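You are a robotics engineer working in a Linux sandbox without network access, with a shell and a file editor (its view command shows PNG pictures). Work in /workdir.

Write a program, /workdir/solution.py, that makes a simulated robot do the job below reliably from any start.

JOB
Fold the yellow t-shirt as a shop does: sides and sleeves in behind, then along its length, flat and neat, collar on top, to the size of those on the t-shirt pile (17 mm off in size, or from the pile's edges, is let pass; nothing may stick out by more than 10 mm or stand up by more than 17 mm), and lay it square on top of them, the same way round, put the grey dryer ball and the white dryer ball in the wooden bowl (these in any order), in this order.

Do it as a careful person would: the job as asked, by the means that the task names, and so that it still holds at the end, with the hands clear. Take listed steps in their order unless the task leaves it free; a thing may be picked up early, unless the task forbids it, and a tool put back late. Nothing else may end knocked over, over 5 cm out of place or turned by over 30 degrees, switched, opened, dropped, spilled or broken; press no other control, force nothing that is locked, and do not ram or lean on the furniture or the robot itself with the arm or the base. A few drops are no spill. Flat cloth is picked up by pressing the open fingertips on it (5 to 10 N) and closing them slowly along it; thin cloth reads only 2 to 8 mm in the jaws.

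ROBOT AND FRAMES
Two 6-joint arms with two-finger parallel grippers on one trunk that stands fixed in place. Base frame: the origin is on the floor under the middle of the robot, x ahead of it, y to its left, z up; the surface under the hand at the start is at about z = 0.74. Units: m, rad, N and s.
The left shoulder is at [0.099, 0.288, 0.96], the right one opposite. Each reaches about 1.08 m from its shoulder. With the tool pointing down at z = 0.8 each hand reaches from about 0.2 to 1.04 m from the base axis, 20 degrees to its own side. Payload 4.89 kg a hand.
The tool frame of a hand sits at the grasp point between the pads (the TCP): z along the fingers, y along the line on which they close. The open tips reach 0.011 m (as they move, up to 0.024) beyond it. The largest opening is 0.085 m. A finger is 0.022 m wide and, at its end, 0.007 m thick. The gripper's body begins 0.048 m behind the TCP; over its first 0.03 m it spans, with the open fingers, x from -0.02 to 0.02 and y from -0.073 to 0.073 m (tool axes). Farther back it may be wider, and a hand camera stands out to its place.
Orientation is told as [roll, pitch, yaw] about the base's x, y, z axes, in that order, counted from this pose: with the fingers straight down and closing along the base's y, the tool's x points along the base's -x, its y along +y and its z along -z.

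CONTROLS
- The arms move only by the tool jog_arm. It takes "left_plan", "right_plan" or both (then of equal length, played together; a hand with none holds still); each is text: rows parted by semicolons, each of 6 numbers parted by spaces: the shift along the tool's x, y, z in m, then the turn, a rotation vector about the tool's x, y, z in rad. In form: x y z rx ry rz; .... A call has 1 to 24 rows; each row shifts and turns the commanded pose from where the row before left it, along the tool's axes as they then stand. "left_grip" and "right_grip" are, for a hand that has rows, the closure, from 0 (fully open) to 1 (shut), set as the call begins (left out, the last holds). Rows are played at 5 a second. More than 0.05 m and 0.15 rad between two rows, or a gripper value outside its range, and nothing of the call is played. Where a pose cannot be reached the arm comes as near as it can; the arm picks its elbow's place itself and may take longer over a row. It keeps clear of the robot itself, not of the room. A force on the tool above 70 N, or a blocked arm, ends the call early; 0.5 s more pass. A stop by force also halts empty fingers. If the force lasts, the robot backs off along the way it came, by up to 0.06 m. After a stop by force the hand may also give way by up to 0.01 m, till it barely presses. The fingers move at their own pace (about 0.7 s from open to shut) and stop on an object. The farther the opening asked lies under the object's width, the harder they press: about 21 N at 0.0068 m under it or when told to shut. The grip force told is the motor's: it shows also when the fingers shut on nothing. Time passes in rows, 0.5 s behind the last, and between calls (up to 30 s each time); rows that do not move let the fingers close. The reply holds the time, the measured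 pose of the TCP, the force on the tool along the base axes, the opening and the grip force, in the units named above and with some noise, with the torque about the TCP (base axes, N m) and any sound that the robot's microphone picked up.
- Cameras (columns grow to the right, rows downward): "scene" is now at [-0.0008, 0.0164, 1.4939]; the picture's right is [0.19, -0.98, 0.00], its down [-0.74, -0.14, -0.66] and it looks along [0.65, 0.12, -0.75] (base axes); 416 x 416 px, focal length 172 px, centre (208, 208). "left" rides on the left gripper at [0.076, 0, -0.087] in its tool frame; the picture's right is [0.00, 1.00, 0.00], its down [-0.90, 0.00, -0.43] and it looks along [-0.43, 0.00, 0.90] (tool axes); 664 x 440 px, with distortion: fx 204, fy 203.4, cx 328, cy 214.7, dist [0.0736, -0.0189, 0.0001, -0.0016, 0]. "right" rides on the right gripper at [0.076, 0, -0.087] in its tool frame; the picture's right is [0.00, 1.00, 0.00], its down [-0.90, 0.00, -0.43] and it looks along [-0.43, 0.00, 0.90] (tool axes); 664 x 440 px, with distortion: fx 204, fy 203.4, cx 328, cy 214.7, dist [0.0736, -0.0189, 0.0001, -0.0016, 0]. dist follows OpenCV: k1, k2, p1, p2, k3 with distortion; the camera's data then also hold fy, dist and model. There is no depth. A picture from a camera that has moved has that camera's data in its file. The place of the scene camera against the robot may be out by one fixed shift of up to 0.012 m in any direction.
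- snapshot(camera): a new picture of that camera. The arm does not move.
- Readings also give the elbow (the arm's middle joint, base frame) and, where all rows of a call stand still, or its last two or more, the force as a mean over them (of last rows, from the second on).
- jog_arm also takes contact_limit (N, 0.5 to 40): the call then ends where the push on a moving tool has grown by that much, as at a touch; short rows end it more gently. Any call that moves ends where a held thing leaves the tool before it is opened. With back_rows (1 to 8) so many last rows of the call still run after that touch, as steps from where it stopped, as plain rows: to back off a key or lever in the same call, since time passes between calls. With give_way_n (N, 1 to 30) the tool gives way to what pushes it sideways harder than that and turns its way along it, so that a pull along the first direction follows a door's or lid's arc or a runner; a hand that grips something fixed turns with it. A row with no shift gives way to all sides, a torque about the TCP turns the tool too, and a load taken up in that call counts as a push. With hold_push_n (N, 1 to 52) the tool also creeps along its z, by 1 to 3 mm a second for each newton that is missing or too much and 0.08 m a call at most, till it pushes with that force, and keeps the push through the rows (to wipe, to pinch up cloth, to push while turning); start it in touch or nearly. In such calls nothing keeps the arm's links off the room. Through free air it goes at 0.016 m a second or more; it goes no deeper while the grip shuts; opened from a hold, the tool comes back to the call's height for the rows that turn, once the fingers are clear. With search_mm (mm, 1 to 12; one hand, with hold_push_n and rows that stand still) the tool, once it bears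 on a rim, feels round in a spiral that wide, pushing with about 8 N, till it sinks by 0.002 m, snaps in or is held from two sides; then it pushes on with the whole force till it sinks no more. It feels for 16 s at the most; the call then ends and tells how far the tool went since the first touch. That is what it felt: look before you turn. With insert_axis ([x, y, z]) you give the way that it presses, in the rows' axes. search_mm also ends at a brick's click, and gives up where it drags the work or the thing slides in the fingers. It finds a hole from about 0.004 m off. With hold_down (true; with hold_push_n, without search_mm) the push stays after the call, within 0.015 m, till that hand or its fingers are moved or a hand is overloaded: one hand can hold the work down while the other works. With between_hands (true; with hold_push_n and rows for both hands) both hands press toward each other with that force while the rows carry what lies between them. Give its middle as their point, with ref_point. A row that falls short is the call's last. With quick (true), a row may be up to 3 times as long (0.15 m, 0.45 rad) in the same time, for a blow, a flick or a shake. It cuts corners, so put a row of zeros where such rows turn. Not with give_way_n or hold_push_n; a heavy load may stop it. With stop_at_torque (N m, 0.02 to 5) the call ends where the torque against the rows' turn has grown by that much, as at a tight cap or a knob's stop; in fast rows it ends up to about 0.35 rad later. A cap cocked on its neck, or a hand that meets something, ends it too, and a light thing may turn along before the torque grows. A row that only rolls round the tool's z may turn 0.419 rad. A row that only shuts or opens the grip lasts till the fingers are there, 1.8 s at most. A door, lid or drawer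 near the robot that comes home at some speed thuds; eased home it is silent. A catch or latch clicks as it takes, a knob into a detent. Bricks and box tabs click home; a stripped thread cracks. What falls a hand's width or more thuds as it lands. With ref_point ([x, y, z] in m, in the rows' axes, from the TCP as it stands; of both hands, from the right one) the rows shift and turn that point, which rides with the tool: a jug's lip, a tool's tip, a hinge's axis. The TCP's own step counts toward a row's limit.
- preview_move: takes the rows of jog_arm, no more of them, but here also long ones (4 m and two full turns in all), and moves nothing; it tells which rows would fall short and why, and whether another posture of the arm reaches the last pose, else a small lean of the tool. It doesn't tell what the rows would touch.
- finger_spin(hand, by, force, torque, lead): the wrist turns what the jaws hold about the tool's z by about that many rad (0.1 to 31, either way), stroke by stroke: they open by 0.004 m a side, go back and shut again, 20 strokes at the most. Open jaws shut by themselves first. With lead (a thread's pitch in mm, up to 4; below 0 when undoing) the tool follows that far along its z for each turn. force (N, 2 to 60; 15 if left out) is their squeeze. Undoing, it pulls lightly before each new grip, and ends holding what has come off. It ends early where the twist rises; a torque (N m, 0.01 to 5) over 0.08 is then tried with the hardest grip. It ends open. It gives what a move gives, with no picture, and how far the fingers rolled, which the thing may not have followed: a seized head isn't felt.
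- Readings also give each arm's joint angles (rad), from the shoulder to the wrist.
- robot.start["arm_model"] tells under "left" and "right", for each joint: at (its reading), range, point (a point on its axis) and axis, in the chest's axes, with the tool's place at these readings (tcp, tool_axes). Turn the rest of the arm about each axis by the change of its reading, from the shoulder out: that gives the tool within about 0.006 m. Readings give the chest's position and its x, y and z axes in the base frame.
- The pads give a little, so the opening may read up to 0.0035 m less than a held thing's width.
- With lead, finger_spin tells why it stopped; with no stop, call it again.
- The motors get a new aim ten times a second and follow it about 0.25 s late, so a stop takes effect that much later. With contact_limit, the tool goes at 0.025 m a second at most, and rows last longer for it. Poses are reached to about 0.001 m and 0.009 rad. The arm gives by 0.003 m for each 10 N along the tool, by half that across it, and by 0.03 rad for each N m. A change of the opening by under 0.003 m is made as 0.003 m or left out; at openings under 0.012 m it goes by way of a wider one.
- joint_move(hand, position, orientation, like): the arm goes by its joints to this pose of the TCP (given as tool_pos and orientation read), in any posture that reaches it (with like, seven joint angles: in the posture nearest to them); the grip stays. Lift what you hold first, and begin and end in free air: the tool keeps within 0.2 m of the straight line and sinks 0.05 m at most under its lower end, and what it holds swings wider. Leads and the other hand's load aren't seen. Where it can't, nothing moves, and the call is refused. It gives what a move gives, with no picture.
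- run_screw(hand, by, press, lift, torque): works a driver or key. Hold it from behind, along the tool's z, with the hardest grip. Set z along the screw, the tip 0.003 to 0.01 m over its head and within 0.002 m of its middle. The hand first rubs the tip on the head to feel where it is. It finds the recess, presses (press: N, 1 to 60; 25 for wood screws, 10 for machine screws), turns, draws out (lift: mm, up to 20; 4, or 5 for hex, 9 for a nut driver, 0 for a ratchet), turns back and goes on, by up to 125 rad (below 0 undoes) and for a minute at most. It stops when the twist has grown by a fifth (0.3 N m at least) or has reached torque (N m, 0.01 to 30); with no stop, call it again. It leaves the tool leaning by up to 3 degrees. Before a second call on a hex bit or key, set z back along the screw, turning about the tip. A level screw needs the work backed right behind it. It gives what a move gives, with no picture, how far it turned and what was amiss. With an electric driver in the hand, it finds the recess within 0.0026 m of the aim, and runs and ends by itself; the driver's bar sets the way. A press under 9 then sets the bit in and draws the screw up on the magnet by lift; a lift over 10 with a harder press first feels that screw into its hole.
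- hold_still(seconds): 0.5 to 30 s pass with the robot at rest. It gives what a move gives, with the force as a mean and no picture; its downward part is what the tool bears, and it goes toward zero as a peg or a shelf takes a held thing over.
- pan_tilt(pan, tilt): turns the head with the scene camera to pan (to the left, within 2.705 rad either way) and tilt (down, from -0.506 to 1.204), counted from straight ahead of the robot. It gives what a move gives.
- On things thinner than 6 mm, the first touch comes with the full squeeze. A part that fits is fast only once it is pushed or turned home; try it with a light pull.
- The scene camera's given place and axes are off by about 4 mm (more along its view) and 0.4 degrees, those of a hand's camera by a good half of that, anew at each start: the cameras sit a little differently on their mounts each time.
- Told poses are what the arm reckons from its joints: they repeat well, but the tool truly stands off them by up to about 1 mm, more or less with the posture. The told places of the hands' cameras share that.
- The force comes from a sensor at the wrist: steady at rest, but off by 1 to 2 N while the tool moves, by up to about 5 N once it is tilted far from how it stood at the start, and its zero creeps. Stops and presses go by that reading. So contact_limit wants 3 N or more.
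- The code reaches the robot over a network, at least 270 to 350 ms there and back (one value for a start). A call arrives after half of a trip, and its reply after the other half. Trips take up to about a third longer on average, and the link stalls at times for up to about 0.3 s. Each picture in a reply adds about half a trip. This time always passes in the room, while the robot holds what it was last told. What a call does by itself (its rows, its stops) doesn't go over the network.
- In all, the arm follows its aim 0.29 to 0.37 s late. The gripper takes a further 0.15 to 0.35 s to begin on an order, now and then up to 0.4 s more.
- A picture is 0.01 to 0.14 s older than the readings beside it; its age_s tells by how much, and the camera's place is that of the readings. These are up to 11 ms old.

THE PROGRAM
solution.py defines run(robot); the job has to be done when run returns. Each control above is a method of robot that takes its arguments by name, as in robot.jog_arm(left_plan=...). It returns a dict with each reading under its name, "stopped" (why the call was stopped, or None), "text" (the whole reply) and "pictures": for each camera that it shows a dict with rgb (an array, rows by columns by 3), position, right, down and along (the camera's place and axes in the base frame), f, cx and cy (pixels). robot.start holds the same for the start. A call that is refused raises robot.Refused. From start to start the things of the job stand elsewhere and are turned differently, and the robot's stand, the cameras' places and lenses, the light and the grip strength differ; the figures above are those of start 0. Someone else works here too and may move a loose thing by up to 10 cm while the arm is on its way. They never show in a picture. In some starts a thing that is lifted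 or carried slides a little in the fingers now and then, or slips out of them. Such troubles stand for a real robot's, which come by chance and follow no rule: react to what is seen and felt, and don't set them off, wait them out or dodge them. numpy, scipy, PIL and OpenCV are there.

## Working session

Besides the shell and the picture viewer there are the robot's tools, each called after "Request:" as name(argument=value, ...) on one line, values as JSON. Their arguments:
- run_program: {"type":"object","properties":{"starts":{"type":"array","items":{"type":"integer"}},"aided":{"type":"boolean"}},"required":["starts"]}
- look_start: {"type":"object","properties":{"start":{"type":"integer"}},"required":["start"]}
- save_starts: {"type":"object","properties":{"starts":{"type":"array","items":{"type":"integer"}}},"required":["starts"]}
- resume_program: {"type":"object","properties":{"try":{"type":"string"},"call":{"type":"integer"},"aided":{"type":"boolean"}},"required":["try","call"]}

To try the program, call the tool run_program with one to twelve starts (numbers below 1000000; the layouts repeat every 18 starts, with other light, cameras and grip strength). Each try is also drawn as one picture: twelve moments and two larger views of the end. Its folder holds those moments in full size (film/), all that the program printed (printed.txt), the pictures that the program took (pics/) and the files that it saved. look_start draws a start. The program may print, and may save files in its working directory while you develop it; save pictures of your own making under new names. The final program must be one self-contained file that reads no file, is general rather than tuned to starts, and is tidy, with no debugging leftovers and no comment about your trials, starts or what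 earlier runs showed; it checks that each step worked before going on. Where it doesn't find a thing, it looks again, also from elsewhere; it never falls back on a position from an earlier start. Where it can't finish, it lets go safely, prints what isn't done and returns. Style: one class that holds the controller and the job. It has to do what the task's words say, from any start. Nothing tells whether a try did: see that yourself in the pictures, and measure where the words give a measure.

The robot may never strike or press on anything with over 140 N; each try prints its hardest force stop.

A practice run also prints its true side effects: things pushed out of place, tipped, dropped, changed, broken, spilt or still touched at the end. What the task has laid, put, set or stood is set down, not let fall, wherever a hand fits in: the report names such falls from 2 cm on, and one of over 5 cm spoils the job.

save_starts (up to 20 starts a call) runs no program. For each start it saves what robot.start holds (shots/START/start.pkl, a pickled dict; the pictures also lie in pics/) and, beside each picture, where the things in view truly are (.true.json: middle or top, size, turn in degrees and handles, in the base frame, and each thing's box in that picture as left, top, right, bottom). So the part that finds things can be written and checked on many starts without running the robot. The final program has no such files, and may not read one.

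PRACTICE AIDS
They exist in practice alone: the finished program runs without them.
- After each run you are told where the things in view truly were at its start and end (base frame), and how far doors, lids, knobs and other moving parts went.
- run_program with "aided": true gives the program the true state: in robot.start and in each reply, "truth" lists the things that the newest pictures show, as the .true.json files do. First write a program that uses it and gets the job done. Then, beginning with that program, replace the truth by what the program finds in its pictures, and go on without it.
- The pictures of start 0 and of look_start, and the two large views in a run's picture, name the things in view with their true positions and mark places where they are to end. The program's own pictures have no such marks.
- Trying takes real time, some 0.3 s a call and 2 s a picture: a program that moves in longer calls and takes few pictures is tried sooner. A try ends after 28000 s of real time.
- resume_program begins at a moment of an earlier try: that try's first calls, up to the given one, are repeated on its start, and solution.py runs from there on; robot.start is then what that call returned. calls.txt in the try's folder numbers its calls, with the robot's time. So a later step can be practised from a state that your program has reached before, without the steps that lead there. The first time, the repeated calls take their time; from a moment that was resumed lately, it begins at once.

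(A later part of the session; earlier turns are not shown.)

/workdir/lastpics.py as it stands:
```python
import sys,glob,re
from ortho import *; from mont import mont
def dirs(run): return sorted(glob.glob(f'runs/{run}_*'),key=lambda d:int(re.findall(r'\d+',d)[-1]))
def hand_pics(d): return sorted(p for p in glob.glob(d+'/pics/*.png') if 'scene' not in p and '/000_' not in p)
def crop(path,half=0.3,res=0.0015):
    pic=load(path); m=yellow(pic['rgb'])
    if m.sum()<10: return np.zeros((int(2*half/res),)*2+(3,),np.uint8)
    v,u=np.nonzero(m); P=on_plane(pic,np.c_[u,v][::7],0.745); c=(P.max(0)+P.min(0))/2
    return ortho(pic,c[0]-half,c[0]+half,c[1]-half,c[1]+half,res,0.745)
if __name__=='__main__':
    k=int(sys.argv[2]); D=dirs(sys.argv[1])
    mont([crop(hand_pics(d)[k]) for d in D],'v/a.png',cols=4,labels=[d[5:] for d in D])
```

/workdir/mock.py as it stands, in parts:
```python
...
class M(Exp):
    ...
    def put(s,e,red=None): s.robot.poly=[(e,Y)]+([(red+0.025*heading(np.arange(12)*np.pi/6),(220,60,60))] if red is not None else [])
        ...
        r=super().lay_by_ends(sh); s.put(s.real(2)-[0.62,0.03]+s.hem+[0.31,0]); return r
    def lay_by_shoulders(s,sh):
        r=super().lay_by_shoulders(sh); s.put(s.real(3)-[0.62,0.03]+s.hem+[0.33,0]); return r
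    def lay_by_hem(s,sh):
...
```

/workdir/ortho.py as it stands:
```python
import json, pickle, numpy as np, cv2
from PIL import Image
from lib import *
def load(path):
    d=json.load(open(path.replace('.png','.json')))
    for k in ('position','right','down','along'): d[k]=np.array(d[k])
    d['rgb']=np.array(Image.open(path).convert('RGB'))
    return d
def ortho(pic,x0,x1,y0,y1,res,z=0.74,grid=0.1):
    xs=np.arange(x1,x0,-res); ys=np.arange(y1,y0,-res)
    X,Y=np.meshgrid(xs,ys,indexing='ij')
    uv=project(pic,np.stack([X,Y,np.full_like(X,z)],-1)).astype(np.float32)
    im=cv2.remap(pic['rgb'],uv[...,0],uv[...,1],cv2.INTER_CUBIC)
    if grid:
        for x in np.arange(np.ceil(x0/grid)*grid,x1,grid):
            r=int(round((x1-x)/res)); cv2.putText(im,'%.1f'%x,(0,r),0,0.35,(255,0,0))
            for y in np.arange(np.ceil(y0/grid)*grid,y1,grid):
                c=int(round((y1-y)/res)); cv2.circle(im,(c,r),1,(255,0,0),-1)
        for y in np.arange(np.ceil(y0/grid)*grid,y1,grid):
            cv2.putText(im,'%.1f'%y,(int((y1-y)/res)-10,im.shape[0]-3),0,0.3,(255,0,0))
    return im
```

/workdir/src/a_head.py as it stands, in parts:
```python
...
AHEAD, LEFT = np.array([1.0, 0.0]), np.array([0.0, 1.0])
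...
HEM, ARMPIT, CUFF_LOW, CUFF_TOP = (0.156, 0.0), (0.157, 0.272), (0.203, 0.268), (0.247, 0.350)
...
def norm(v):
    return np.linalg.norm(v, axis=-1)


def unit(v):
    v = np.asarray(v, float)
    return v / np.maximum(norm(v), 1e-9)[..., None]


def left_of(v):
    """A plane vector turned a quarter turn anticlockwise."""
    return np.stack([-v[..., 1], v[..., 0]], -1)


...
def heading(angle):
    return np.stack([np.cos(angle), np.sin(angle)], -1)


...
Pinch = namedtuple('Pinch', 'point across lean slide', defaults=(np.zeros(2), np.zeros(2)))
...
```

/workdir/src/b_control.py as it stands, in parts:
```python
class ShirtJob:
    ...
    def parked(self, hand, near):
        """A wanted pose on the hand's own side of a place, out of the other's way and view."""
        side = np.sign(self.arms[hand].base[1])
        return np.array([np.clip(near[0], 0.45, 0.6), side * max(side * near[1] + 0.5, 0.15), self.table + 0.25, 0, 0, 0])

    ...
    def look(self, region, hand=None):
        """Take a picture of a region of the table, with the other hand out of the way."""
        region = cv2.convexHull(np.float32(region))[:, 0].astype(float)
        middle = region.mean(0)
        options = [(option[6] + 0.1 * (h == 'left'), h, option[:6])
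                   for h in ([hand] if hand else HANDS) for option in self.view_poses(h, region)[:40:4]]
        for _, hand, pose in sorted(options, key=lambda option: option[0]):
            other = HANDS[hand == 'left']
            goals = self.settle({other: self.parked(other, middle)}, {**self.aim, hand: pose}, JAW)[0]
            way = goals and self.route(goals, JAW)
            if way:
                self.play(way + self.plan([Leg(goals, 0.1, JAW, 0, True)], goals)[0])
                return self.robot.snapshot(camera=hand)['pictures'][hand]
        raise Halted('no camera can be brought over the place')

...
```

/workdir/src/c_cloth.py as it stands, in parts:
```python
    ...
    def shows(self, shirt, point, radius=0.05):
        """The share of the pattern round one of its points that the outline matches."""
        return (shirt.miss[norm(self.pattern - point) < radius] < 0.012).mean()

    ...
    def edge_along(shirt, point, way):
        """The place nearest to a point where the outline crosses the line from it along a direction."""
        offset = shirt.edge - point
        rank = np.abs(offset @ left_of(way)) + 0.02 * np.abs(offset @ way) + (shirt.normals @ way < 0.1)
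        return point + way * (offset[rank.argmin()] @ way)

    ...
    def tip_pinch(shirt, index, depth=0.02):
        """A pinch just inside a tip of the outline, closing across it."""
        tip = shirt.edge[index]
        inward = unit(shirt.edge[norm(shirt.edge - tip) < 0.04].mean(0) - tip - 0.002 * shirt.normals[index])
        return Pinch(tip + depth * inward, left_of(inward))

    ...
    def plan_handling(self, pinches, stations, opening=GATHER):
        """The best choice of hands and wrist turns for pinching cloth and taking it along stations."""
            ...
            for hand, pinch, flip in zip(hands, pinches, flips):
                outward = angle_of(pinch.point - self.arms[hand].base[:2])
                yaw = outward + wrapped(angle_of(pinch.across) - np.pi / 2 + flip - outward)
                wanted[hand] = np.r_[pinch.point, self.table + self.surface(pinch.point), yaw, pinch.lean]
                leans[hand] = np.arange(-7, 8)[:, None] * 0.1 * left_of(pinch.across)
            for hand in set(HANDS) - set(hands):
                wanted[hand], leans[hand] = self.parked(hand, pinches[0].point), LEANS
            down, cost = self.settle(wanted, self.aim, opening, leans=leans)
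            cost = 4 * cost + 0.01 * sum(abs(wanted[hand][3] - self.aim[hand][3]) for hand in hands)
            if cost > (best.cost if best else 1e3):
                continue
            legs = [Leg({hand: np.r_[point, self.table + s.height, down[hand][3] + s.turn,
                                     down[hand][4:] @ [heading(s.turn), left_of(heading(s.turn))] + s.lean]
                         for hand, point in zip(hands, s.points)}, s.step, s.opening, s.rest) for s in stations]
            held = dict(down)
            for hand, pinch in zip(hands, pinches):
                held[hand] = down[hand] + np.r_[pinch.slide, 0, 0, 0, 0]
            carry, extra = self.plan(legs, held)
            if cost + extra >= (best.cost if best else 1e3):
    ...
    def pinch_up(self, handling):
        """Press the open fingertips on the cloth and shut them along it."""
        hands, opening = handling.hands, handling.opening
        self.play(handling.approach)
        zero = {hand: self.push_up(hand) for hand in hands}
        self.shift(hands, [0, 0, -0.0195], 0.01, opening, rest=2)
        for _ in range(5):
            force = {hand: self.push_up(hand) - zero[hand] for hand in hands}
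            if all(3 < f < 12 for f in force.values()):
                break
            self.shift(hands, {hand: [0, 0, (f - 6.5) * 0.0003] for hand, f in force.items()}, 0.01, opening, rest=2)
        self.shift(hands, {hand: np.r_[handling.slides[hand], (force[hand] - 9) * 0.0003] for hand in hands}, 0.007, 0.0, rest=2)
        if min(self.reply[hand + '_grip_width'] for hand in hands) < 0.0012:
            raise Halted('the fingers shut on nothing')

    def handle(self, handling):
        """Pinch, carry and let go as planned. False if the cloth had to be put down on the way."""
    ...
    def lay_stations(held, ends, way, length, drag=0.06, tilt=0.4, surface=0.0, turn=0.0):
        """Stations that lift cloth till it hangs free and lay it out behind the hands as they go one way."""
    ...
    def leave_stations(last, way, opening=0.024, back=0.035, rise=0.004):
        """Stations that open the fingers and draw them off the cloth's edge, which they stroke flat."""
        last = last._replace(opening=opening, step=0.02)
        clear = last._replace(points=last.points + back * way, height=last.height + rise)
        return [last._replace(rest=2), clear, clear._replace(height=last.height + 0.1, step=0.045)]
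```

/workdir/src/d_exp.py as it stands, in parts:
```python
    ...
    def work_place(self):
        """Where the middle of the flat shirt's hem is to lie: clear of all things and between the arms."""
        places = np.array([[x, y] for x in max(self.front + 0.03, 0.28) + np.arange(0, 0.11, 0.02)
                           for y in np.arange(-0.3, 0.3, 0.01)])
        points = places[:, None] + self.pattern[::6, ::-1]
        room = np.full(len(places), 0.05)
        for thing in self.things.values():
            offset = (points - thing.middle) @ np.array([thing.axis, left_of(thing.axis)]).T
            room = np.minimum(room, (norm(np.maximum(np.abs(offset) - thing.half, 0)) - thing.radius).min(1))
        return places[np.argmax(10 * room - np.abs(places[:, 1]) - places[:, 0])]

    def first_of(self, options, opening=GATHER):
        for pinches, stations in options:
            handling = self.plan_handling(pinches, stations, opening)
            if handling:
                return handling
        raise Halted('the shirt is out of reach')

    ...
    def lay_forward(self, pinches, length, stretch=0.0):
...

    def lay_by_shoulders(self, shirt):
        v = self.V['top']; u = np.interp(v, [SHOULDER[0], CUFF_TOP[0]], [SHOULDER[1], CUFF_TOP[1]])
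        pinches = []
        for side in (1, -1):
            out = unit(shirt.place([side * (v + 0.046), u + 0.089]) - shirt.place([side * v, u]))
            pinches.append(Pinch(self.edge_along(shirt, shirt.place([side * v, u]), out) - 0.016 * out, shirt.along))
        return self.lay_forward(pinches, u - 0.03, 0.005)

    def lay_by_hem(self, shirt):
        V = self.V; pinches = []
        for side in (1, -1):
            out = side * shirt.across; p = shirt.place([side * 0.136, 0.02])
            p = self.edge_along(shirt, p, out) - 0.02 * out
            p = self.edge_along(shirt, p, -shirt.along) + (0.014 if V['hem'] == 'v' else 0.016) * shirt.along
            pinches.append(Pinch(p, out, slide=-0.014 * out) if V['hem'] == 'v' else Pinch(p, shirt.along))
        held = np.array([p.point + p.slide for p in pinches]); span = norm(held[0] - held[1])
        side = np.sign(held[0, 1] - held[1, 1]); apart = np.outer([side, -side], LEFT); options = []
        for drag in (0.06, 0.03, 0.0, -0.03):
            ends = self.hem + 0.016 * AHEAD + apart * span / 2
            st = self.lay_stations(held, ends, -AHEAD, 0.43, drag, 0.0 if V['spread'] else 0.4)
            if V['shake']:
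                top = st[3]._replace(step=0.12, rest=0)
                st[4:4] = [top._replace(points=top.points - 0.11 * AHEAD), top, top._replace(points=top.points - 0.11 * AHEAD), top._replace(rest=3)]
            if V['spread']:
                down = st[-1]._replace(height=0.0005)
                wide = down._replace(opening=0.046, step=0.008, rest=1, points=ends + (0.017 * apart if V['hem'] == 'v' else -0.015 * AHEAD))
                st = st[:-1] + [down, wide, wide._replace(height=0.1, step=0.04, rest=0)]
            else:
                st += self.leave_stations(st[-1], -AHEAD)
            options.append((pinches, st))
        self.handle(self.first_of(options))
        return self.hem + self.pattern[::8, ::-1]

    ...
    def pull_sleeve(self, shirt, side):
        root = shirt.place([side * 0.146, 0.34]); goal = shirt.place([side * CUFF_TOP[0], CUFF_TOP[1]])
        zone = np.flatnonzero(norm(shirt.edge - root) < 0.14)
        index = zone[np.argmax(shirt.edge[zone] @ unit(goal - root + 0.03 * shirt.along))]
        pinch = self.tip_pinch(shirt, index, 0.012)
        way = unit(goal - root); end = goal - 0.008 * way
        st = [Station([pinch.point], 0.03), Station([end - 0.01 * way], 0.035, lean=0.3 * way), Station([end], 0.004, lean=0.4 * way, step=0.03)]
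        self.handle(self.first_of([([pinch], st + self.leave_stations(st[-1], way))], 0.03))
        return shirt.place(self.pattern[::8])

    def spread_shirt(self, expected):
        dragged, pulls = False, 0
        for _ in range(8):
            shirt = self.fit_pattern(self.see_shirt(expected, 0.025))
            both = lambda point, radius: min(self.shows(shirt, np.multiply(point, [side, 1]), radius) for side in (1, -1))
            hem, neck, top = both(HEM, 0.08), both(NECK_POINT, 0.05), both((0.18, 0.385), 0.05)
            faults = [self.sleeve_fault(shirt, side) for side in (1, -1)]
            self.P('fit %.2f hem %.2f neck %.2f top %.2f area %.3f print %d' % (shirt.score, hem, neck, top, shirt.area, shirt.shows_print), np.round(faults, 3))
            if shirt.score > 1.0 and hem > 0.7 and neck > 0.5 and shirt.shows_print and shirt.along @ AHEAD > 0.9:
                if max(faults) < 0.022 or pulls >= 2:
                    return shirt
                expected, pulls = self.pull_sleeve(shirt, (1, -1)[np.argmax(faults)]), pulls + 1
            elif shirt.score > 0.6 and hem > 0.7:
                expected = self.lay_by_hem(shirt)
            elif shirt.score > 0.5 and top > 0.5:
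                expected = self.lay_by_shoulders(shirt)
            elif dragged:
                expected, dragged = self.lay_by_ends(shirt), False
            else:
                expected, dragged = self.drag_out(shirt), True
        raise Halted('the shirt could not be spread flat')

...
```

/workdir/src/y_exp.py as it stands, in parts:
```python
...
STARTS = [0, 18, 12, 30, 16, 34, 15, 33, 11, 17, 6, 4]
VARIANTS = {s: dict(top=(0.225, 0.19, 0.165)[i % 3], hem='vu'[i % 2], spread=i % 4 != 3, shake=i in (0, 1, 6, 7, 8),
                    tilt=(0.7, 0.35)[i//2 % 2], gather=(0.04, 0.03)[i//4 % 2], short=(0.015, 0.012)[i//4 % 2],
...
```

View /workdir/v/a.png

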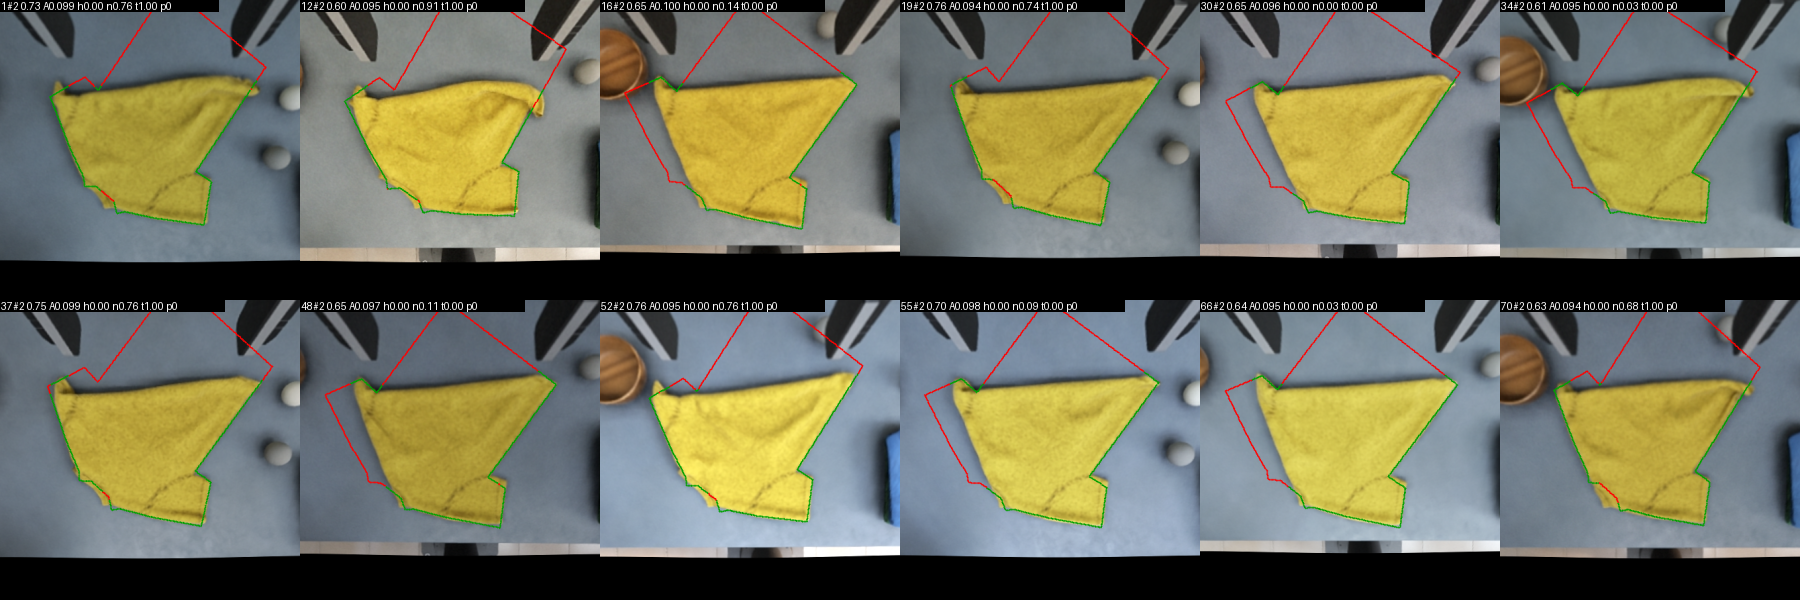

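```bash
cd /workdir; python3 - <<'E'
s=open('src/d_exp.py').read()
a=s.index("    def lay_by_shoulders"); b=s.index("    def lay_by_hem")
s=s[:a]+'''    def lay_by_shoulders(self, shirt, side):
        tip = np.argmin(norm(shirt.edge - shirt.place([side * (CUFF_TOP[0] + 0.01), CUFF_TOP[1] + 0.005])))
        other = np.argmax(shirt.edge @ unit(shirt.place([-side * 0.2, 0.3]) - shirt.place([side * 0.2, 0.33])))
        pinches = [self.tip_pinch(shirt, i, d) for i, d in ((tip, 0.02), (other, self.V['lobe']))]
        across = left_of(unit(pinches[0].point - pinches[1].point))
        return self.lay_forward([p._replace(across=across) for p in pinches], 0.31, 0.015)

    def lay_by_side(self, shirt, side):
        corner = np.argmax(shirt.edge @ unit(side * shirt.across - shirt.along))
        top = self.edge_along(shirt, shirt.place([side * 0.135, 0.39]), shirt.along) - 0.018 * shirt.along
        pinches = [self.tip_pinch(shirt, corner), Pinch(top, shirt.across)]
        held = np.array([p.point for p in pinches]); out = side * LEFT; options = []
        for turn, drag in itertools.product((0, 0.3, 0.6), (0.05, 0.0)):
            u = heading(-side * turn); out = side * left_of(u)
            ends = self.hem + 0.2 * AHEAD + 0.137 * out + np.outer([-0.5, 0.5], u) * (norm(held[0] - held[1]) + 0.005)
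            st = self.lay_stations(held, ends, out, 0.37, drag, 0.4)
            options.append((pinches, st + self.leave_stations(st[-1], out)))
        self.handle(self.first_of(options))
        return self.hem + self.pattern[::8, ::-1]

'''+s[b:]
s=s.replace("both((0.18, 0.385), 0.05)","[self.shows(shirt, (side * 0.2, 0.31), 0.09) for side in (1, -1)]").replace("top %.2f area","top %s area").replace("neck, top, shirt.area","neck, np.round(top, 2), shirt.area")
s=s.replace('''            elif shirt.score > 0.5 and top > 0.5:
                expected = self.lay_by_shoulders(shirt)''','''            elif shirt.score > 0.5 and max(top) > 0.7:
                expected = (self.lay_by_side if self.V['side'] else self.lay_by_shoulders)(shirt, (1, -1)[np.argmax(top)]); self.V['side'] = False''')
s=s.replace("shirt.along @ AHEAD > 0.9:","shirt.along @ AHEAD > 0.75:").replace("if max(faults) < 0.022 or pulls >= 2:","if faults[1] < 0.022 or pulls >= self.V['pulls']:").replace("(1, -1)[np.argmax(faults)]), pulls","-1), pulls")
s=s.replace("room = np.full(len(places), 0.05)","room = np.full(len(places), 0.035)").replace("10 * room - np.abs(places[:, 1]) - places[:, 0]","4 * room - 0.6 * np.abs(places[:, 1]) - places[:, 0]")
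s=s.replace("for _ in range(8):\n            shirt = self.fit","for _ in range(7):\n            shirt = self.fit")
open('src/d_exp.py','w').write(s)
s=open('src/y_exp.py').read()
s=s.replace("top=(0.225, 0.19, 0.165)[i % 3], hem=","side=i in (1, 2, 5, 7), lobe=(0.02, 0.008)[i % 3 == 0], pulls=(2, 0)[i in (3, 6, 9)], hem=")
s=s.replace("shake=i in (0, 1, 6, 7, 8)","shake=i in (0, 3, 6, 8)")
open('src/y_exp.py','w').write(s)
s=open('mock.py').read()
s=s.replace("def lay_by_shoulders(s,sh):\n        r=super().lay_by_shoulders(sh)","def lay_by_side(s,sh,side):\n        r=super().lay_by_side(sh,side); s.put(s.hem+s.pattern[:,::-1],s.hem+[0.28,0]); return r\n    def lay_by_shoulders(s,sh,side):\n        r=super().lay_by_shoulders(sh,side)")
open('mock.py','w').write(s)
E
cat > build.sh <<'E'
cat src/a_head.py src/b_control.py src/c_cloth.py src/d_exp.py src/x_layouts.py src/y_exp.py > solution.py
E
sh build.sh; python3 mock.py "[0,18,12,30,16,34,15,33,11,17,6,4]"; cut -c1-190 v/mock0.txt
```

```text
0 [0.33 0.02] t 157 cpu 3 pics 11 0:r0.20/0.1s 0:lr0.03/0.2s 0:rl0.06/0.4s 0:rl0.87/0.5s 0:l0.30/0.1s 0:lr0.25/0.2s 0:rl0.02/0.2s 0:lr0.80/0.2s []
18 [0.33 0.02] t 115 cpu 2 pics 8 0:r0.20/0.1s 0:lr0.03/0.2s 0:rl0.67/0.4s 0:lr0.25/0.2s 0:rl0.02/0.2s 0:lr0.15/0.2s []
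12 [0.32 0.04] t 117 cpu 2 pics 8 0:r0.11/0.1s 0:lr0.03/0.2s 0:rl0.98/0.4s 0:rl0.00/0.2s 0:rl0.02/0.2s 0:lr0.52/0.2s []
30 [0.32 0.04] t 133 cpu 3 pics 9 0:r0.11/0.1s 0:lr0.03/0.2s 0:rl0.06/0.5s 0:rl0.92/0.3s 0:lr0.02/0.1s 0:rl0.02/0.2s 0:lr0.05/0.2s []
16 [0.38 0.02] t 88 cpu 2 pics 7 1:r0.27/0.1s 0:lr0.03/0.2s 0:rl0.06/0.6s 0:rl0.40/0.2s FAIL ['HALT unreachable\n']
34 [0.38 0.02] t 117 cpu 2 pics 8 1:r0.27/0.1s 0:lr0.03/0.2s 0:rl1.64/0.4s 0:lr0.00/0.2s 0:rl0.02/0.2s 0:lr0.04/0.2s []
15 [3.20000000e-01 2.77555756e-16] t 134 cpu 3 pics 9 0:r0.11/0.1s 0:lr0.07/0.2s 0:rl0.22/0.5s 0:rl0.52/0.8s 0:lr0.00/0.1s 0:rl0.02/0.2s 0:lr0.72/0.2s []
33 [3.20000000e-01 2.77555756e-16] t 115 cpu 2 pics 8 0:r0.11/0.1s 0:lr0.07/0.2s 0:rl0.63/0.4s 0:lr0.00/0.1s 0:rl0.02/0.2s 0:lr0.08/0.2s []
11 [4.30000000e-01 2.77555756e-16] t 147 cpu 3 pics 10 0:r0.06/0.2s 0:lr0.03/0.1s 0:rl0.03/0.6s 0:rl3.87/0.3s 0:l0.39/0.1s 0:lr0.02/0.1s 0:rl0.04/0.2s 0:lr0.18/0.2s []
17 [5.70000000e-01 2.77555756e-16] t 134 cpu 3 pics 9 0:l0.40/0.1s 0:lr0.99/0.2s 0:rl0.99/0.3s 0:rl3.73/0.3s 0:lr0.70/0.1s 0:rl0.66/0.1s 0:lr0.70/0.2s []
6 [ 0.34 -0.02] t 146 cpu 4 pics 10 0:r0.05/0.1s 0:lr0.03/0.1s 0:rl1.51/0.7s 0:rl0.29/0.8s 0:l0.63/0.1s 0:lr0.00/0.1s 0:rl0.02/0.2s 0:lr2.17/0.2s []
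4 [4.30000000e-01 2.77555756e-16] t 145 cpu 3 pics 10 0:r0.04/0.2s 0:lr0.03/0.2s 0:rl0.03/0.6s 0:rl0.62/0.3s 0:l0.01/0.1s 0:lr0.03/0.1s 0:rl0.04/0.2s 0:lr0.26/0.2s []
layout 0 hem [0.33 0.02] {'side': False, 'lobe': 0.008, 'pulls': 2, 'hem': 'v', 'spread': True, 'shake': True, 'tilt': 0.7, 'gather': 0.04, 'short': 0.015, 'tilt3': 0.55, 'drag3': 0.03, 'out
[0] t 2.1 n6 o0.085  |l [0.498, 0.924, 0.99, 0.0, 0.0, 0.0] F0 w0.085 |r [0.496, 0.366, 0.951, -1.178, -0.06, -0.104] F0 w0.085
fit 0.32 hem 0.00 neck 0.00 top [0.99 0.  ] area 0.036 print 0 [0.012 0.233]
[0] t 4.8 n6 o0.040  |l [0.547, 0.813, 0.99, 0.0, 0.0, 0.0] F0 w0.04 |r [0.547, 0.313, 0.76, -1.229, 0.067, -0.188] F0 w0.04
[0] t 6.5 n4 o0.040  |r [0.547, 0.313, 0.74, -1.229, 0.067, -0.188] F6.6 w0.04
[0] t 8.0 n3 o0.000  |r [0.547, 0.313, 0.74, -1.229, 0.067, -0.188] F9.0 w0.004
[0] t 12.3 n17 o0.000  |r [0.535, -0.137, 1.175, -1.229, 0.067, -0.188] F0 w0.004
[0] t 16.4 n16 o0.000  |r [0.48, 0.32, 0.755, -1.229, 0.067, -0.188] F0 w0.004
[0] t 18.7 n7 o0.035  |r [0.478, 0.34, 0.855, -1.229, 0.067, -0.188] F0 w0.035
[0] t 20.6 n5 o0.085  |l [0.506, 0.604, 0.99, 0.0, 0.0, 0.0] F0 w0.085 |r [0.587, 0.139, 0.951, 0.0, 0.104, 0.06] F0 w0.085
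[0] t 22.5 n2 o0.085  |l [0.461, 0.566, 0.99, 0.0, 0.0, 0.0] F0 w0.085 |r [0.538, 0.114, 1.034, 0.0, 0.12, 0.0] F0 w0.085
fit 0.32 hem 0.00 neck 0.26 top [0.64 0.38] area 0.056 print 0 [0.036 0.075]
[1] t 25.8 n9 o0.040  |l [0.471, 0.33, 0.76, 1.334, 0.0, 0.0] F0 w0.04 |r [0.417, -0.102, 0.76, 1.493, 0.0, 0.0] F0 w0.04
[1] t 27.5 n4 o0.040  |l [0.471, 0.33, 0.74, 1.334, 0.0, 0.0] F6.6 w0.04 |r [0.417, -0.102, 0.74, 1.493, 0.0, 0.0] F6.5 w0.04
[1] t 29.0 n3 o0.000  |l [0.471, 0.33, 0.74, 1.334, 0.0, 0.0] F9.1 w0.004 |r [0.417, -0.102, 0.74, 1.493, 0.0, 0.0] F9.0 w0.004
[1] t 34.7 n24 o0.000  |l [0.64, 0.243, 0.744, 1.457, 0.4, 0.0] F0 w0.004 |r [0.64, -0.203, 0.744, 1.616, 0.4, 0.0] F0 w0.004
[1] t 37.0 n7 o0.030  |l [0.665, 0.243, 0.844, 1.457, 0.4, 0.0] F0 w0.03 |r [0.665, -0.203, 0.844, 1.616, 0.4, 0.0] F0 w0.03
[1] t 39.1 n6 o0.085  |l [0.48, 0.52, 0.99, 0.0, 0.0, 0.0] F0 w0.085 |r [0.421, 0.019, 1.074, 3.142, -0.12, 0.0] F0 w0.085
fit 0.67 hem 0.00 neck 0.11 top [0.37 0.99] area 0.099 print 0 [0.066 0.012]
[1] t 42.8 n11 o0.040  |l [0.655, 0.242, 0.76, 0.8, 0.0, 0.0] F0 w0.04 |r [0.353, -0.069, 0.76, 0.8, 0.0, 0.0] F0 w0.04
[1] t 44.5 n4 o0.040  |l [0.655, 0.242, 0.74, 0.8, 0.0, 0.0] F6.6 w0.04 |r [0.353, -0.069, 0.74, 0.8, 0.0, 0.0] F6.5 w0.04
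[1] t 46.0 n3 o0.000  |l [0.655, 0.242, 0.74, 0.8, 0.0, 0.0] F9.0 w0.004 |r [0.353, -0.069, 0.74, 0.8, 0.0, 0.0] F9.0 w0.004
[1] t 49.5 n13 o0.000  |l [0.27, 0.244, 1.065, 1.571, 0.0, 0.0] F0 w0.004 |r [0.27, -0.204, 1.065, 1.571, 0.0, 0.0] F0 w0.004
[1] t 53.0 n13 o0.000  |l [0.64, 0.244, 0.744, 1.571, 0.4, 0.0] F0 w0.004 |r [0.64, -0.204, 0.744, 1.571, 0.4, 0.0] F0 w0.004
[1] t 55.3 n7 o0.030  |l [0.665, 0.244, 0.844, 1.571, 0.4, 0.0] F0 w0.03 |r [0.665, -0.204, 0.844, 1.571, 0.4, 0.0] F0 w0.03
[1] t 57.4 n6 o0.085  |l [0.48, 0.52, 0.99, 0.0, 0.0, 0.0] F0 w0.085 |r [0.539, 0.021, 1.074, 0.0, 0.12, 0.0] F0 w0.085
fit 0.88 hem 1.00 neck 0.00 top [0.77 0.42] area 0.104 print 0 [0.042 0.067]
[2] t 60.3 n7 o0.040  |l [0.403, 0.223, 0.76, -0.133, 0.0, 0.0] F0 w0.04 |r [0.36, -0.047, 0.76, -0.133, 0.0, 0.0] F0 w0.04
[2] t 62.0 n4 o0.040  |l [0.403, 0.223, 0.74, -0.133, 0.0, 0.0] F6.6 w0.04 |r [0.36, -0.047, 0.74, -0.133, 0.0, 0.0] F6.5 w0.04
[2] t 63.9 n5 o0.000  |l [0.402, 0.209, 0.74, -0.133, 0.0, 0.0] F9.1 w0.004 |r [0.362, -0.033, 0.74, -0.133, 0.0, 0.0] F9.0 w0.004
[2] t 69.0 n21 o0.000  |l [0.836, 0.143, 1.185, 0.03, -0.217, 0.125] F0 w0.004 |r [0.836, -0.103, 1.185, 0.03, -0.346, -0.2] F0 w0.004
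[2] t 73.9 n20 o0.000  |l [0.346, 0.143, 0.74, 0.03, 0.0, 0.0] F6.6 w0.004 |r [0.346, -0.103, 0.74, 0.03, 0.0, 0.0] F6.5 w0.004
[2] t 76.2 n7 o0.046  |l [0.346, 0.16, 0.84, 0.03, 0.0, 0.0] F0 w0.046 |r [0.346, -0.12, 0.84, 0.03, 0.0, 0.0] F0 w0.046
[2] t 78.1 n5 o0.085  |l [0.596, 0.516, 0.99, 0.0, 0.0, 0.0] F0 w0.085 |r [0.607, -0.004, 1.191, 0.0, 0.104, -0.06] F0 w0.085
fit 1.24 hem 1.00 neck 1.00 top [1.   0.24] area 0.144 print 1 [0.008 0.054]
[2] t 81.2 n8 o0.030  |l [0.66, 0.201, 0.76, 1.325, 0.0, 0.0] F0 w0.03 |r [0.6, -0.299, 0.99, 0.0, -0.0, 0.0] F0 w0.03
[2] t 82.9 n4 o0.030  |l [0.66, 0.201, 0.74, 1.325, 0.0, 0.0] F6.6 w0.03
[2] t 84.4 n3 o0.000  |l [0.66, 0.201, 0.74, 1.325, 0.0, 0.0] F9.0 w0.004
[2] t 86.5 n6 o0.000  |l [0.675, 0.258, 0.744, 1.325, 0.139, 0.338] F0 w0.004
[2] t 89.2 n9 o0.024  |l [0.678, 0.292, 0.844, 1.325, 0.139, 0.338] F0 w0.024
[2] t 91.1 n5 o0.085  |l [0.588, 0.529, 0.99, 0.0, 0.0, 0.0] F0 w0.085 |r [0.613, 0.015, 1.154, 0.0, 0.12, 0.0] F0 w0.085
fit 1.63 hem 1.00 neck 1.00 top [1. 1.] area 0.151 print 1 [0.003 0.002]
[2] t 94.6 n10 o0.040  |l [0.344, -0.078, 0.76, 0.001, 0.0, 0.0] F0 w0.04 |r [0.735, -0.077, 0.76, 0.001, 0.0, 0.0] F0 w0.04
[2] t 96.3 n4 o0.040  |l [0.344, -0.078, 0.74, 0.001, 0.0, 0.0] F6.6 w0.04 |r [0.735, -0.077, 0.74, 0.001, 0.0, 0.0] F6.5 w0.04
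[2] t 97.8 n3 o0.000  |l [0.344, -0.078, 0.74, 0.001, 0.0, 0.0] F9.0 w0.004 |r [0.735, -0.077, 0.74, 0.001, 0.0, 0.0] F9.0 w0.004
[2] t 101.9 n16 o0.000  |l [0.344, -0.063, 0.744, 0.001, 0.001, -0.7] F0 w0.004 |r [0.735, -0.062, 0.744, 0.001, -0.216, -0.575] F0 w0.004
[2] t 104.4 n8 o0.022  |l [0.344, -0.098, 0.844, 0.001, 0.001, -0.7] F0 w0.022 |r [0.735, -0.097, 0.844, 0.001, -0.119, -0.7] F0 w0.022
[3] t 106.9 n8 o0.085  |l [0.599, 0.599, 0.99, 0.0, 0.0, 0.0] F0 w0.085 |r [0.555, 0.153, 1.074, 1.571, 0.0, 0.12] F0 w0.085
   line [-0.003  -0.0031] dev [-0.0011  0.0009]
[3] t 110.2 n9 o0.040  |l [0.735, 0.117, 0.76, 0.001, 0.0, 0.0] F0 w0.04 |r [0.344, 0.116, 0.76, 0.001, 0.0, 0.0] F0 w0.04
[3] t 111.9 n4 o0.040  |l [0.735, 0.117, 0.74, 0.001, 0.0, 0.0] F6.7 w0.04 |r [0.344, 0.116, 0.74, 0.001, 0.0, 0.0] F6.4 w0.04
[3] t 113.4 n3 o0.000  |l [0.735, 0.117, 0.74, 0.001, 0.0, 0.0] F9.0 w0.004 |r [0.344, 0.116, 0.74, 0.001, 0.0, 0.0] F9.0 w0.004
[3] t 117.5 n16 o0.000  |l [0.735, 0.102, 0.744, 0.001, -0.001, 0.7] F0 w0.004 |r [0.344, 0.101, 0.744, 0.001, -0.001, 0.7] F0 w0.004
[3] t 120.0 n8 o0.022  |l [0.734, 0.137, 0.844, 0.001, -0.001, 0.7] F0 w0.022 |r [0.344, 0.136, 0.844, 0.001, -0.001, 0.7] F0 w0.022
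[3] t 122.1 n6 o0.085  |l [0.543, 0.521, 0.99, 0.0, 0.0, 0.0] F0 w0.085 |r [0.542, 0.081, 0.954, 1.571, 0.0, 0.12] F0 w0.085
   line [ 0.0001 -0.    ] dev [-0.0012  0.0008]
   line [-0.0025 -0.0044] dev [-0.0008  0.0017]
   widths [0.1886 0.1864]
   length 0.4508
[3] t 125.4 n9 o0.045  |l [0.557, 0.097, 0.76, -1.572, 0.0, 0.2] F0 w0.045 |r [0.557, -0.059, 0.76, 1.57, -0.0, -0.2] F0 w0.045
[3] t 127.1 n4 o0.045  |l [0.557, 0.097, 0.74, -1.572, 0.0, 0.2] F6.8 w0.045 |r [0.557, -0.059, 0.74, 1.57, -0.0, -0.2] F6.5 w0.045
[3] t 128.6 n3 o0.000  |l [0.557, 0.097, 0.74, -1.572, 0.0, 0.2] F9.1 w0.004 |r [0.557, -0.059, 0.74, 1.57, -0.0, -0.2] F9.0 w0.004
[3] t 132.9 n17 o0.000  |l [0.611, -0.205, 1.007, -1.571, 0.0, 0.2] F0 w0.004 |r [0.611, -0.362, 1.007, 1.571, -0.0, -0.2] F0 w0.004
[3] t 137.0 n16 o0.000  |l [0.376, -0.238, 0.788, -1.571, -0.55, 0.2] F0 w0.004 |r [0.376, -0.396, 0.788, 1.571, -0.15, -0.2] F0 w0.004
[3] t 139.7 n9 o0.030  |l [0.336, -0.238, 0.888, -1.571, -0.55, 0.2] F0 w0.03 |r [0.336, -0.396, 0.888, 1.571, -0.3, -0.2] F0 w0.03
[3] t 141.8 n6 o0.085  |l [0.473, 0.183, 0.99, 0.0, 0.0, 0.0] F0 w0.085 |r [0.472, -0.257, 0.994, 1.571, 0.0, 0.12] F0 w0.085
[3] t 144.5 n6 o0.085  |l [0.473, -0.187, 0.86, -1.571, 0.0, 0.9] F0 w0.085 |r [0.473, -0.687, 0.99, 0.0, 0.0, 0.0] F0 w0.085
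[3] t 145.6 n1 o0.085  |l [0.473, -0.187, 0.86, -1.571, 0.0, 0.9] F0 w0.085
[3] t 148.3 n6 o0.000  |l [0.503, 0.15, 0.99, 0.0, 0.0, 0.0] F0 w0.004 |r [0.503, -0.442, 0.86, 0.0, 0.0, 0.0] F0 w0.004
[3] t 149.8 n3 o0.000  |r [0.503, -0.442, 0.745, 0.0, 0.0, 0.0] F0 w0.004
[3] t 152.1 n7 o0.000  |r [0.503, -0.377, 0.745, 0.0, 0.0, 0.0] F0 w0.004
[0, 0, 0]
[3] t 153.4 n2 o0.000  |r [0.503, -0.397, 0.745, 0.0, 0.0, 0.0] F0 w0.004
[3] t 155.1 n4 o0.000  |r [0.503, -0.397, 0.865, 0.0, 0.0, 0.0] F0 w0.004
[3] t 156.6 n3 o0.085  |l [0.473, 0.183, 0.99, 0.0, 0.0, 0.0] F0 w0.085 |r [0.533, -0.316, 0.994, 0.0, 0.12, 0.0] F0 w0.085
```

```bash
cd /workdir; python3 - <<'E'
s=open('src/b_control.py').read()
s=s.replace("side * max(side * near[1] + 0.5, 0.15), self.table","side * np.clip(side * near[1] + 0.5, 0.15, 0.65), self.table")
s=s.replace("option[6] + 0.1 * (h == 'left'), h","option[6] + 0.3 * ((h == 'left') != (middle[1] > 0.2)), h")
open('src/b_control.py','w').write(s)
s=open('src/c_cloth.py').read()
s=s.replace("for hand in hands)\n            if cost > (best","for hand in hands)\n            cost += sum(max(-np.sign(self.arms[hand].base[1]) * down[hand][1] - 0.1, 0) for hand in hands)\n            if cost > (best")
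s=s.replace("0.007, 0.0, rest=2)","0.007, 0.0, rest=3)")
open('src/c_cloth.py','w').write(s)
s=open('src/d_exp.py').read()
s=s.replace("        self.handle(self.first_of([([pinch], st + self.leave_stations(st[-1], way))], 0.03))","        handling = self.plan_handling([pinch], st + self.leave_stations(st[-1], way), 0.03)\n        if handling: self.handle(handling)")
open('src/d_exp.py','w').write(s)
E
sh build.sh; python3 mock.py "[0,18,12,30,16,34,15,33,11,17,6,4]"
```

```text
Traceback (most recent call last):
  File "/workdir/mock.py", line 73, in <module>
    c=M(Mock(n)); c.out=open(f'v/mock{n}.txt','w'); c.notes=[]; t=time.process_time(); c.job(n)
                                                                                       ~~~~~^^^
  File "<string>", line 838, in job
  File "<string>", line 736, in spread_shirt
  File "/workdir/mock.py", line 50, in lay_by_ends
    r=super().lay_by_ends(sh); s.put(s.real(2)-[0.62,0.03]+s.hem+[0.31,0]); return r
  File "<string>", line 657, in lay_by_ends
  File "<string>", line 650, in lay_forward
  File "/workdir/mock.py", line 64, in first_of
    try: h=super().first_of([o],opening); s.notes.append('%d:%s%.2f/%.1fs'%(i,''.join(x[0] for x in h.hands),h.cost,time.process_time()-t)); return h
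           ~~~~~~~~~~~~~~~~^^^^^^^^^^^^^
  File "<string>", line 624, in first_of
  File "<string>", line 518, in plan_handling
  File "<string>", line 518, in <genexpr>
TypeError: 'NoneType' object is not subscriptable
```

```bash
cd /workdir; ls; ls runs | tail -30; wc -l src/*; cat src/a_head.py
```

```text
arm.py
body.py
build.sh
chk.py
fitdev.py
lastpics.py
layouts.py
lg.sh
lib.py
mock.py
mont.py
ortho.py
pics
runs
shots
solution.py
src
stages.py
start0
v
006_start3
006_start4
006_start6
006_start8
007_start0
008_start1
008_start10
008_start12
008_start19
008_start22
008_start28
008_start30
008_start37
008_start4
008_start40
008_start46
008_start48
009_start0
010_start1
010_start12
010_start16
010_start19
010_start30
010_start34
010_start37
010_start48
010_start52
010_start55
010_start66
010_start70
  111 src/a_head.py
  299 src/b_control.py
  197 src/c_cloth.py
  187 src/d_exp.py
    2 src/x_layouts.py
   64 src/y_exp.py
  860 total
"""Fold the yellow t-shirt, lay it on the pile, and put the two dryer balls in the bowl."""
import itertools
from collections import namedtuple
from types import SimpleNamespace

import cv2
import numpy as np
from scipy.spatial import cKDTree
from scipy.spatial.transform import Rotation

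HANDS = ('left', 'right')
UP = np.array([0.0, 0.0, 1.0])
AHEAD, LEFT = np.array([1.0, 0.0]), np.array([0.0, 1.0])
TOOL_DOWN = np.diag([-1.0, 1.0, -1.0])
TIP = 0.024             # the shut fingertips lie this far beyond the TCP
JAW = 0.085             # largest opening
GATHER = 0.04           # opening with which cloth is pinched up
CELL = 0.0015           # pixel size of the top views

# One half of the flat shirt's outline, as (across from the middle, up from the hem).
HEM, ARMPIT, CUFF_LOW, CUFF_TOP = (0.156, 0.0), (0.157, 0.272), (0.203, 0.268), (0.247, 0.350)
SHOULDER, NECK_POINT = (0.135, 0.408), (0.052, 0.452)
HALF_PATTERN = np.array([HEM, ARMPIT, CUFF_LOW, CUFF_TOP, SHOULDER, (0.066, 0.438), NECK_POINT, (0.028, 0.436)])


def dot(a, b):
    return (a * b).sum(-1)


def norm(v):
    return np.linalg.norm(v, axis=-1)


def unit(v):
    v = np.asarray(v, float)
    return v / np.maximum(norm(v), 1e-9)[..., None]


def left_of(v):
    """A plane vector turned a quarter turn anticlockwise."""
    return np.stack([-v[..., 1], v[..., 0]], -1)


def angle_of(v):
    return np.arctan2(v[..., 1], v[..., 0])


def heading(angle):
    return np.stack([np.cos(angle), np.sin(angle)], -1)


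def wrapped(angle, period=2 * np.pi):
    return (angle + period / 2) % period - period / 2


def resampled(loop, step):
    """Evenly spaced points round a closed polygon, anticlockwise, and their outward normals."""
    loop = np.asarray(loop, float)
    if dot(left_of(loop), np.roll(loop, -1, 0)).sum() < 0:
        loop = loop[::-1]
    loop = np.vstack([loop, loop[:1]])
    run = np.r_[0, np.cumsum(norm(np.diff(loop, axis=0)))]
    at = np.linspace(0, run[-1], max(int(run[-1] / step), 8), endpoint=False)
    points = np.c_[np.interp(at, run, loop[:, 0]), np.interp(at, run, loop[:, 1])]
    return points, -left_of(unit(np.roll(points, -2, 0) - np.roll(points, 2, 0)))


def capsule_gap(first, second):
    """Least distance between two sets of capsules (one end, other end, radius), for each pose."""
    p, d = first[0][:, :, None], (first[1] - first[0])[:, :, None]
    q, e = second[0][:, None], (second[1] - second[0])[:, None]
    r = p - q
    a, b, c, f, g = dot(d, d) + 1e-9, dot(d, e), dot(d, r), dot(e, r), dot(e, e) + 1e-9
    s = np.clip((b * f - c * g) / np.maximum(a * g - b * b, 1e-12), 0, 1)
    t = np.clip((b * s + f) / g, 0, 1)
    s = np.clip((b * t - c) / a, 0, 1)
    return (norm(r + s[..., None] * d - t[..., None] * e) - first[2][:, None] - second[2]).min((1, 2))


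def project(picture, points):
    """Pixel places of points in a picture; far outside it for those the lens cannot show."""
    offset = np.asarray(points, float) - picture['position']
    depth = offset @ picture['along']
    x, y = (offset @ picture[axis] / np.maximum(depth, 1e-3) for axis in ('right', 'down'))
    r2 = x * x + y * y
    k1, k2, p1, p2, k3 = picture['dist'] if picture.get('dist') is not None else np.zeros(5)
    gain = 1 + r2 * (k1 + r2 * (k2 + r2 * k3))
    column = (x * gain + 2 * p1 * x * y + p2 * (r2 + 2 * x * x)) * picture['f'] + picture['cx'] - 0.5
    row = (y * gain + p1 * (r2 + 2 * y * y) + 2 * p2 * x * y) * picture.get('fy', picture['f']) + picture['cy'] - 0.5
    return np.where(((depth > 0.01) & (r2 < 4.2))[..., None], np.stack([column, row], -1), -1e4)


# A hand's pose is (x, y, height of the fingertips' lowest corner, yaw, lean x, lean y); the lean
# points to the side to which the wrist is tipped and is as long as the angle.
LEANS = np.vstack([np.zeros((1, 2))] + [size * heading(np.arange(12) * np.pi / 6)
                                        for size in (0.12, 0.25, 0.4, 0.55, 0.7, 0.85, 1.0, 1.2, 1.4)])
# A straight move: goals by hand, length of a row, the fingers' opening, still rows at its end,
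# and whether the goals must be met as given or may be leant to bring them within reach.
Leg = namedtuple('Leg', 'goals step opening rest exact', defaults=(0, False))
# A pinch: where, the line on which the fingers close, the hand's lean, and its shift while closing.
Pinch = namedtuple('Pinch', 'point across lean slide', defaults=(np.zeros(2), np.zeros(2)))
# A station of pinched cloth: a point for each pinch, height over the table, turn and lean since the
# pinch, and then as for a leg.
Station = namedtuple('Station', 'points height turn lean step opening rest',
                     defaults=(0.0, np.zeros(2), 0.045, 0.0, 0))
# Something on the table: a box with rounded sides.
Thing = namedtuple('Thing', 'middle axis half radius top')


class Halted(Exception):
    """A step could not be carried out."""
```

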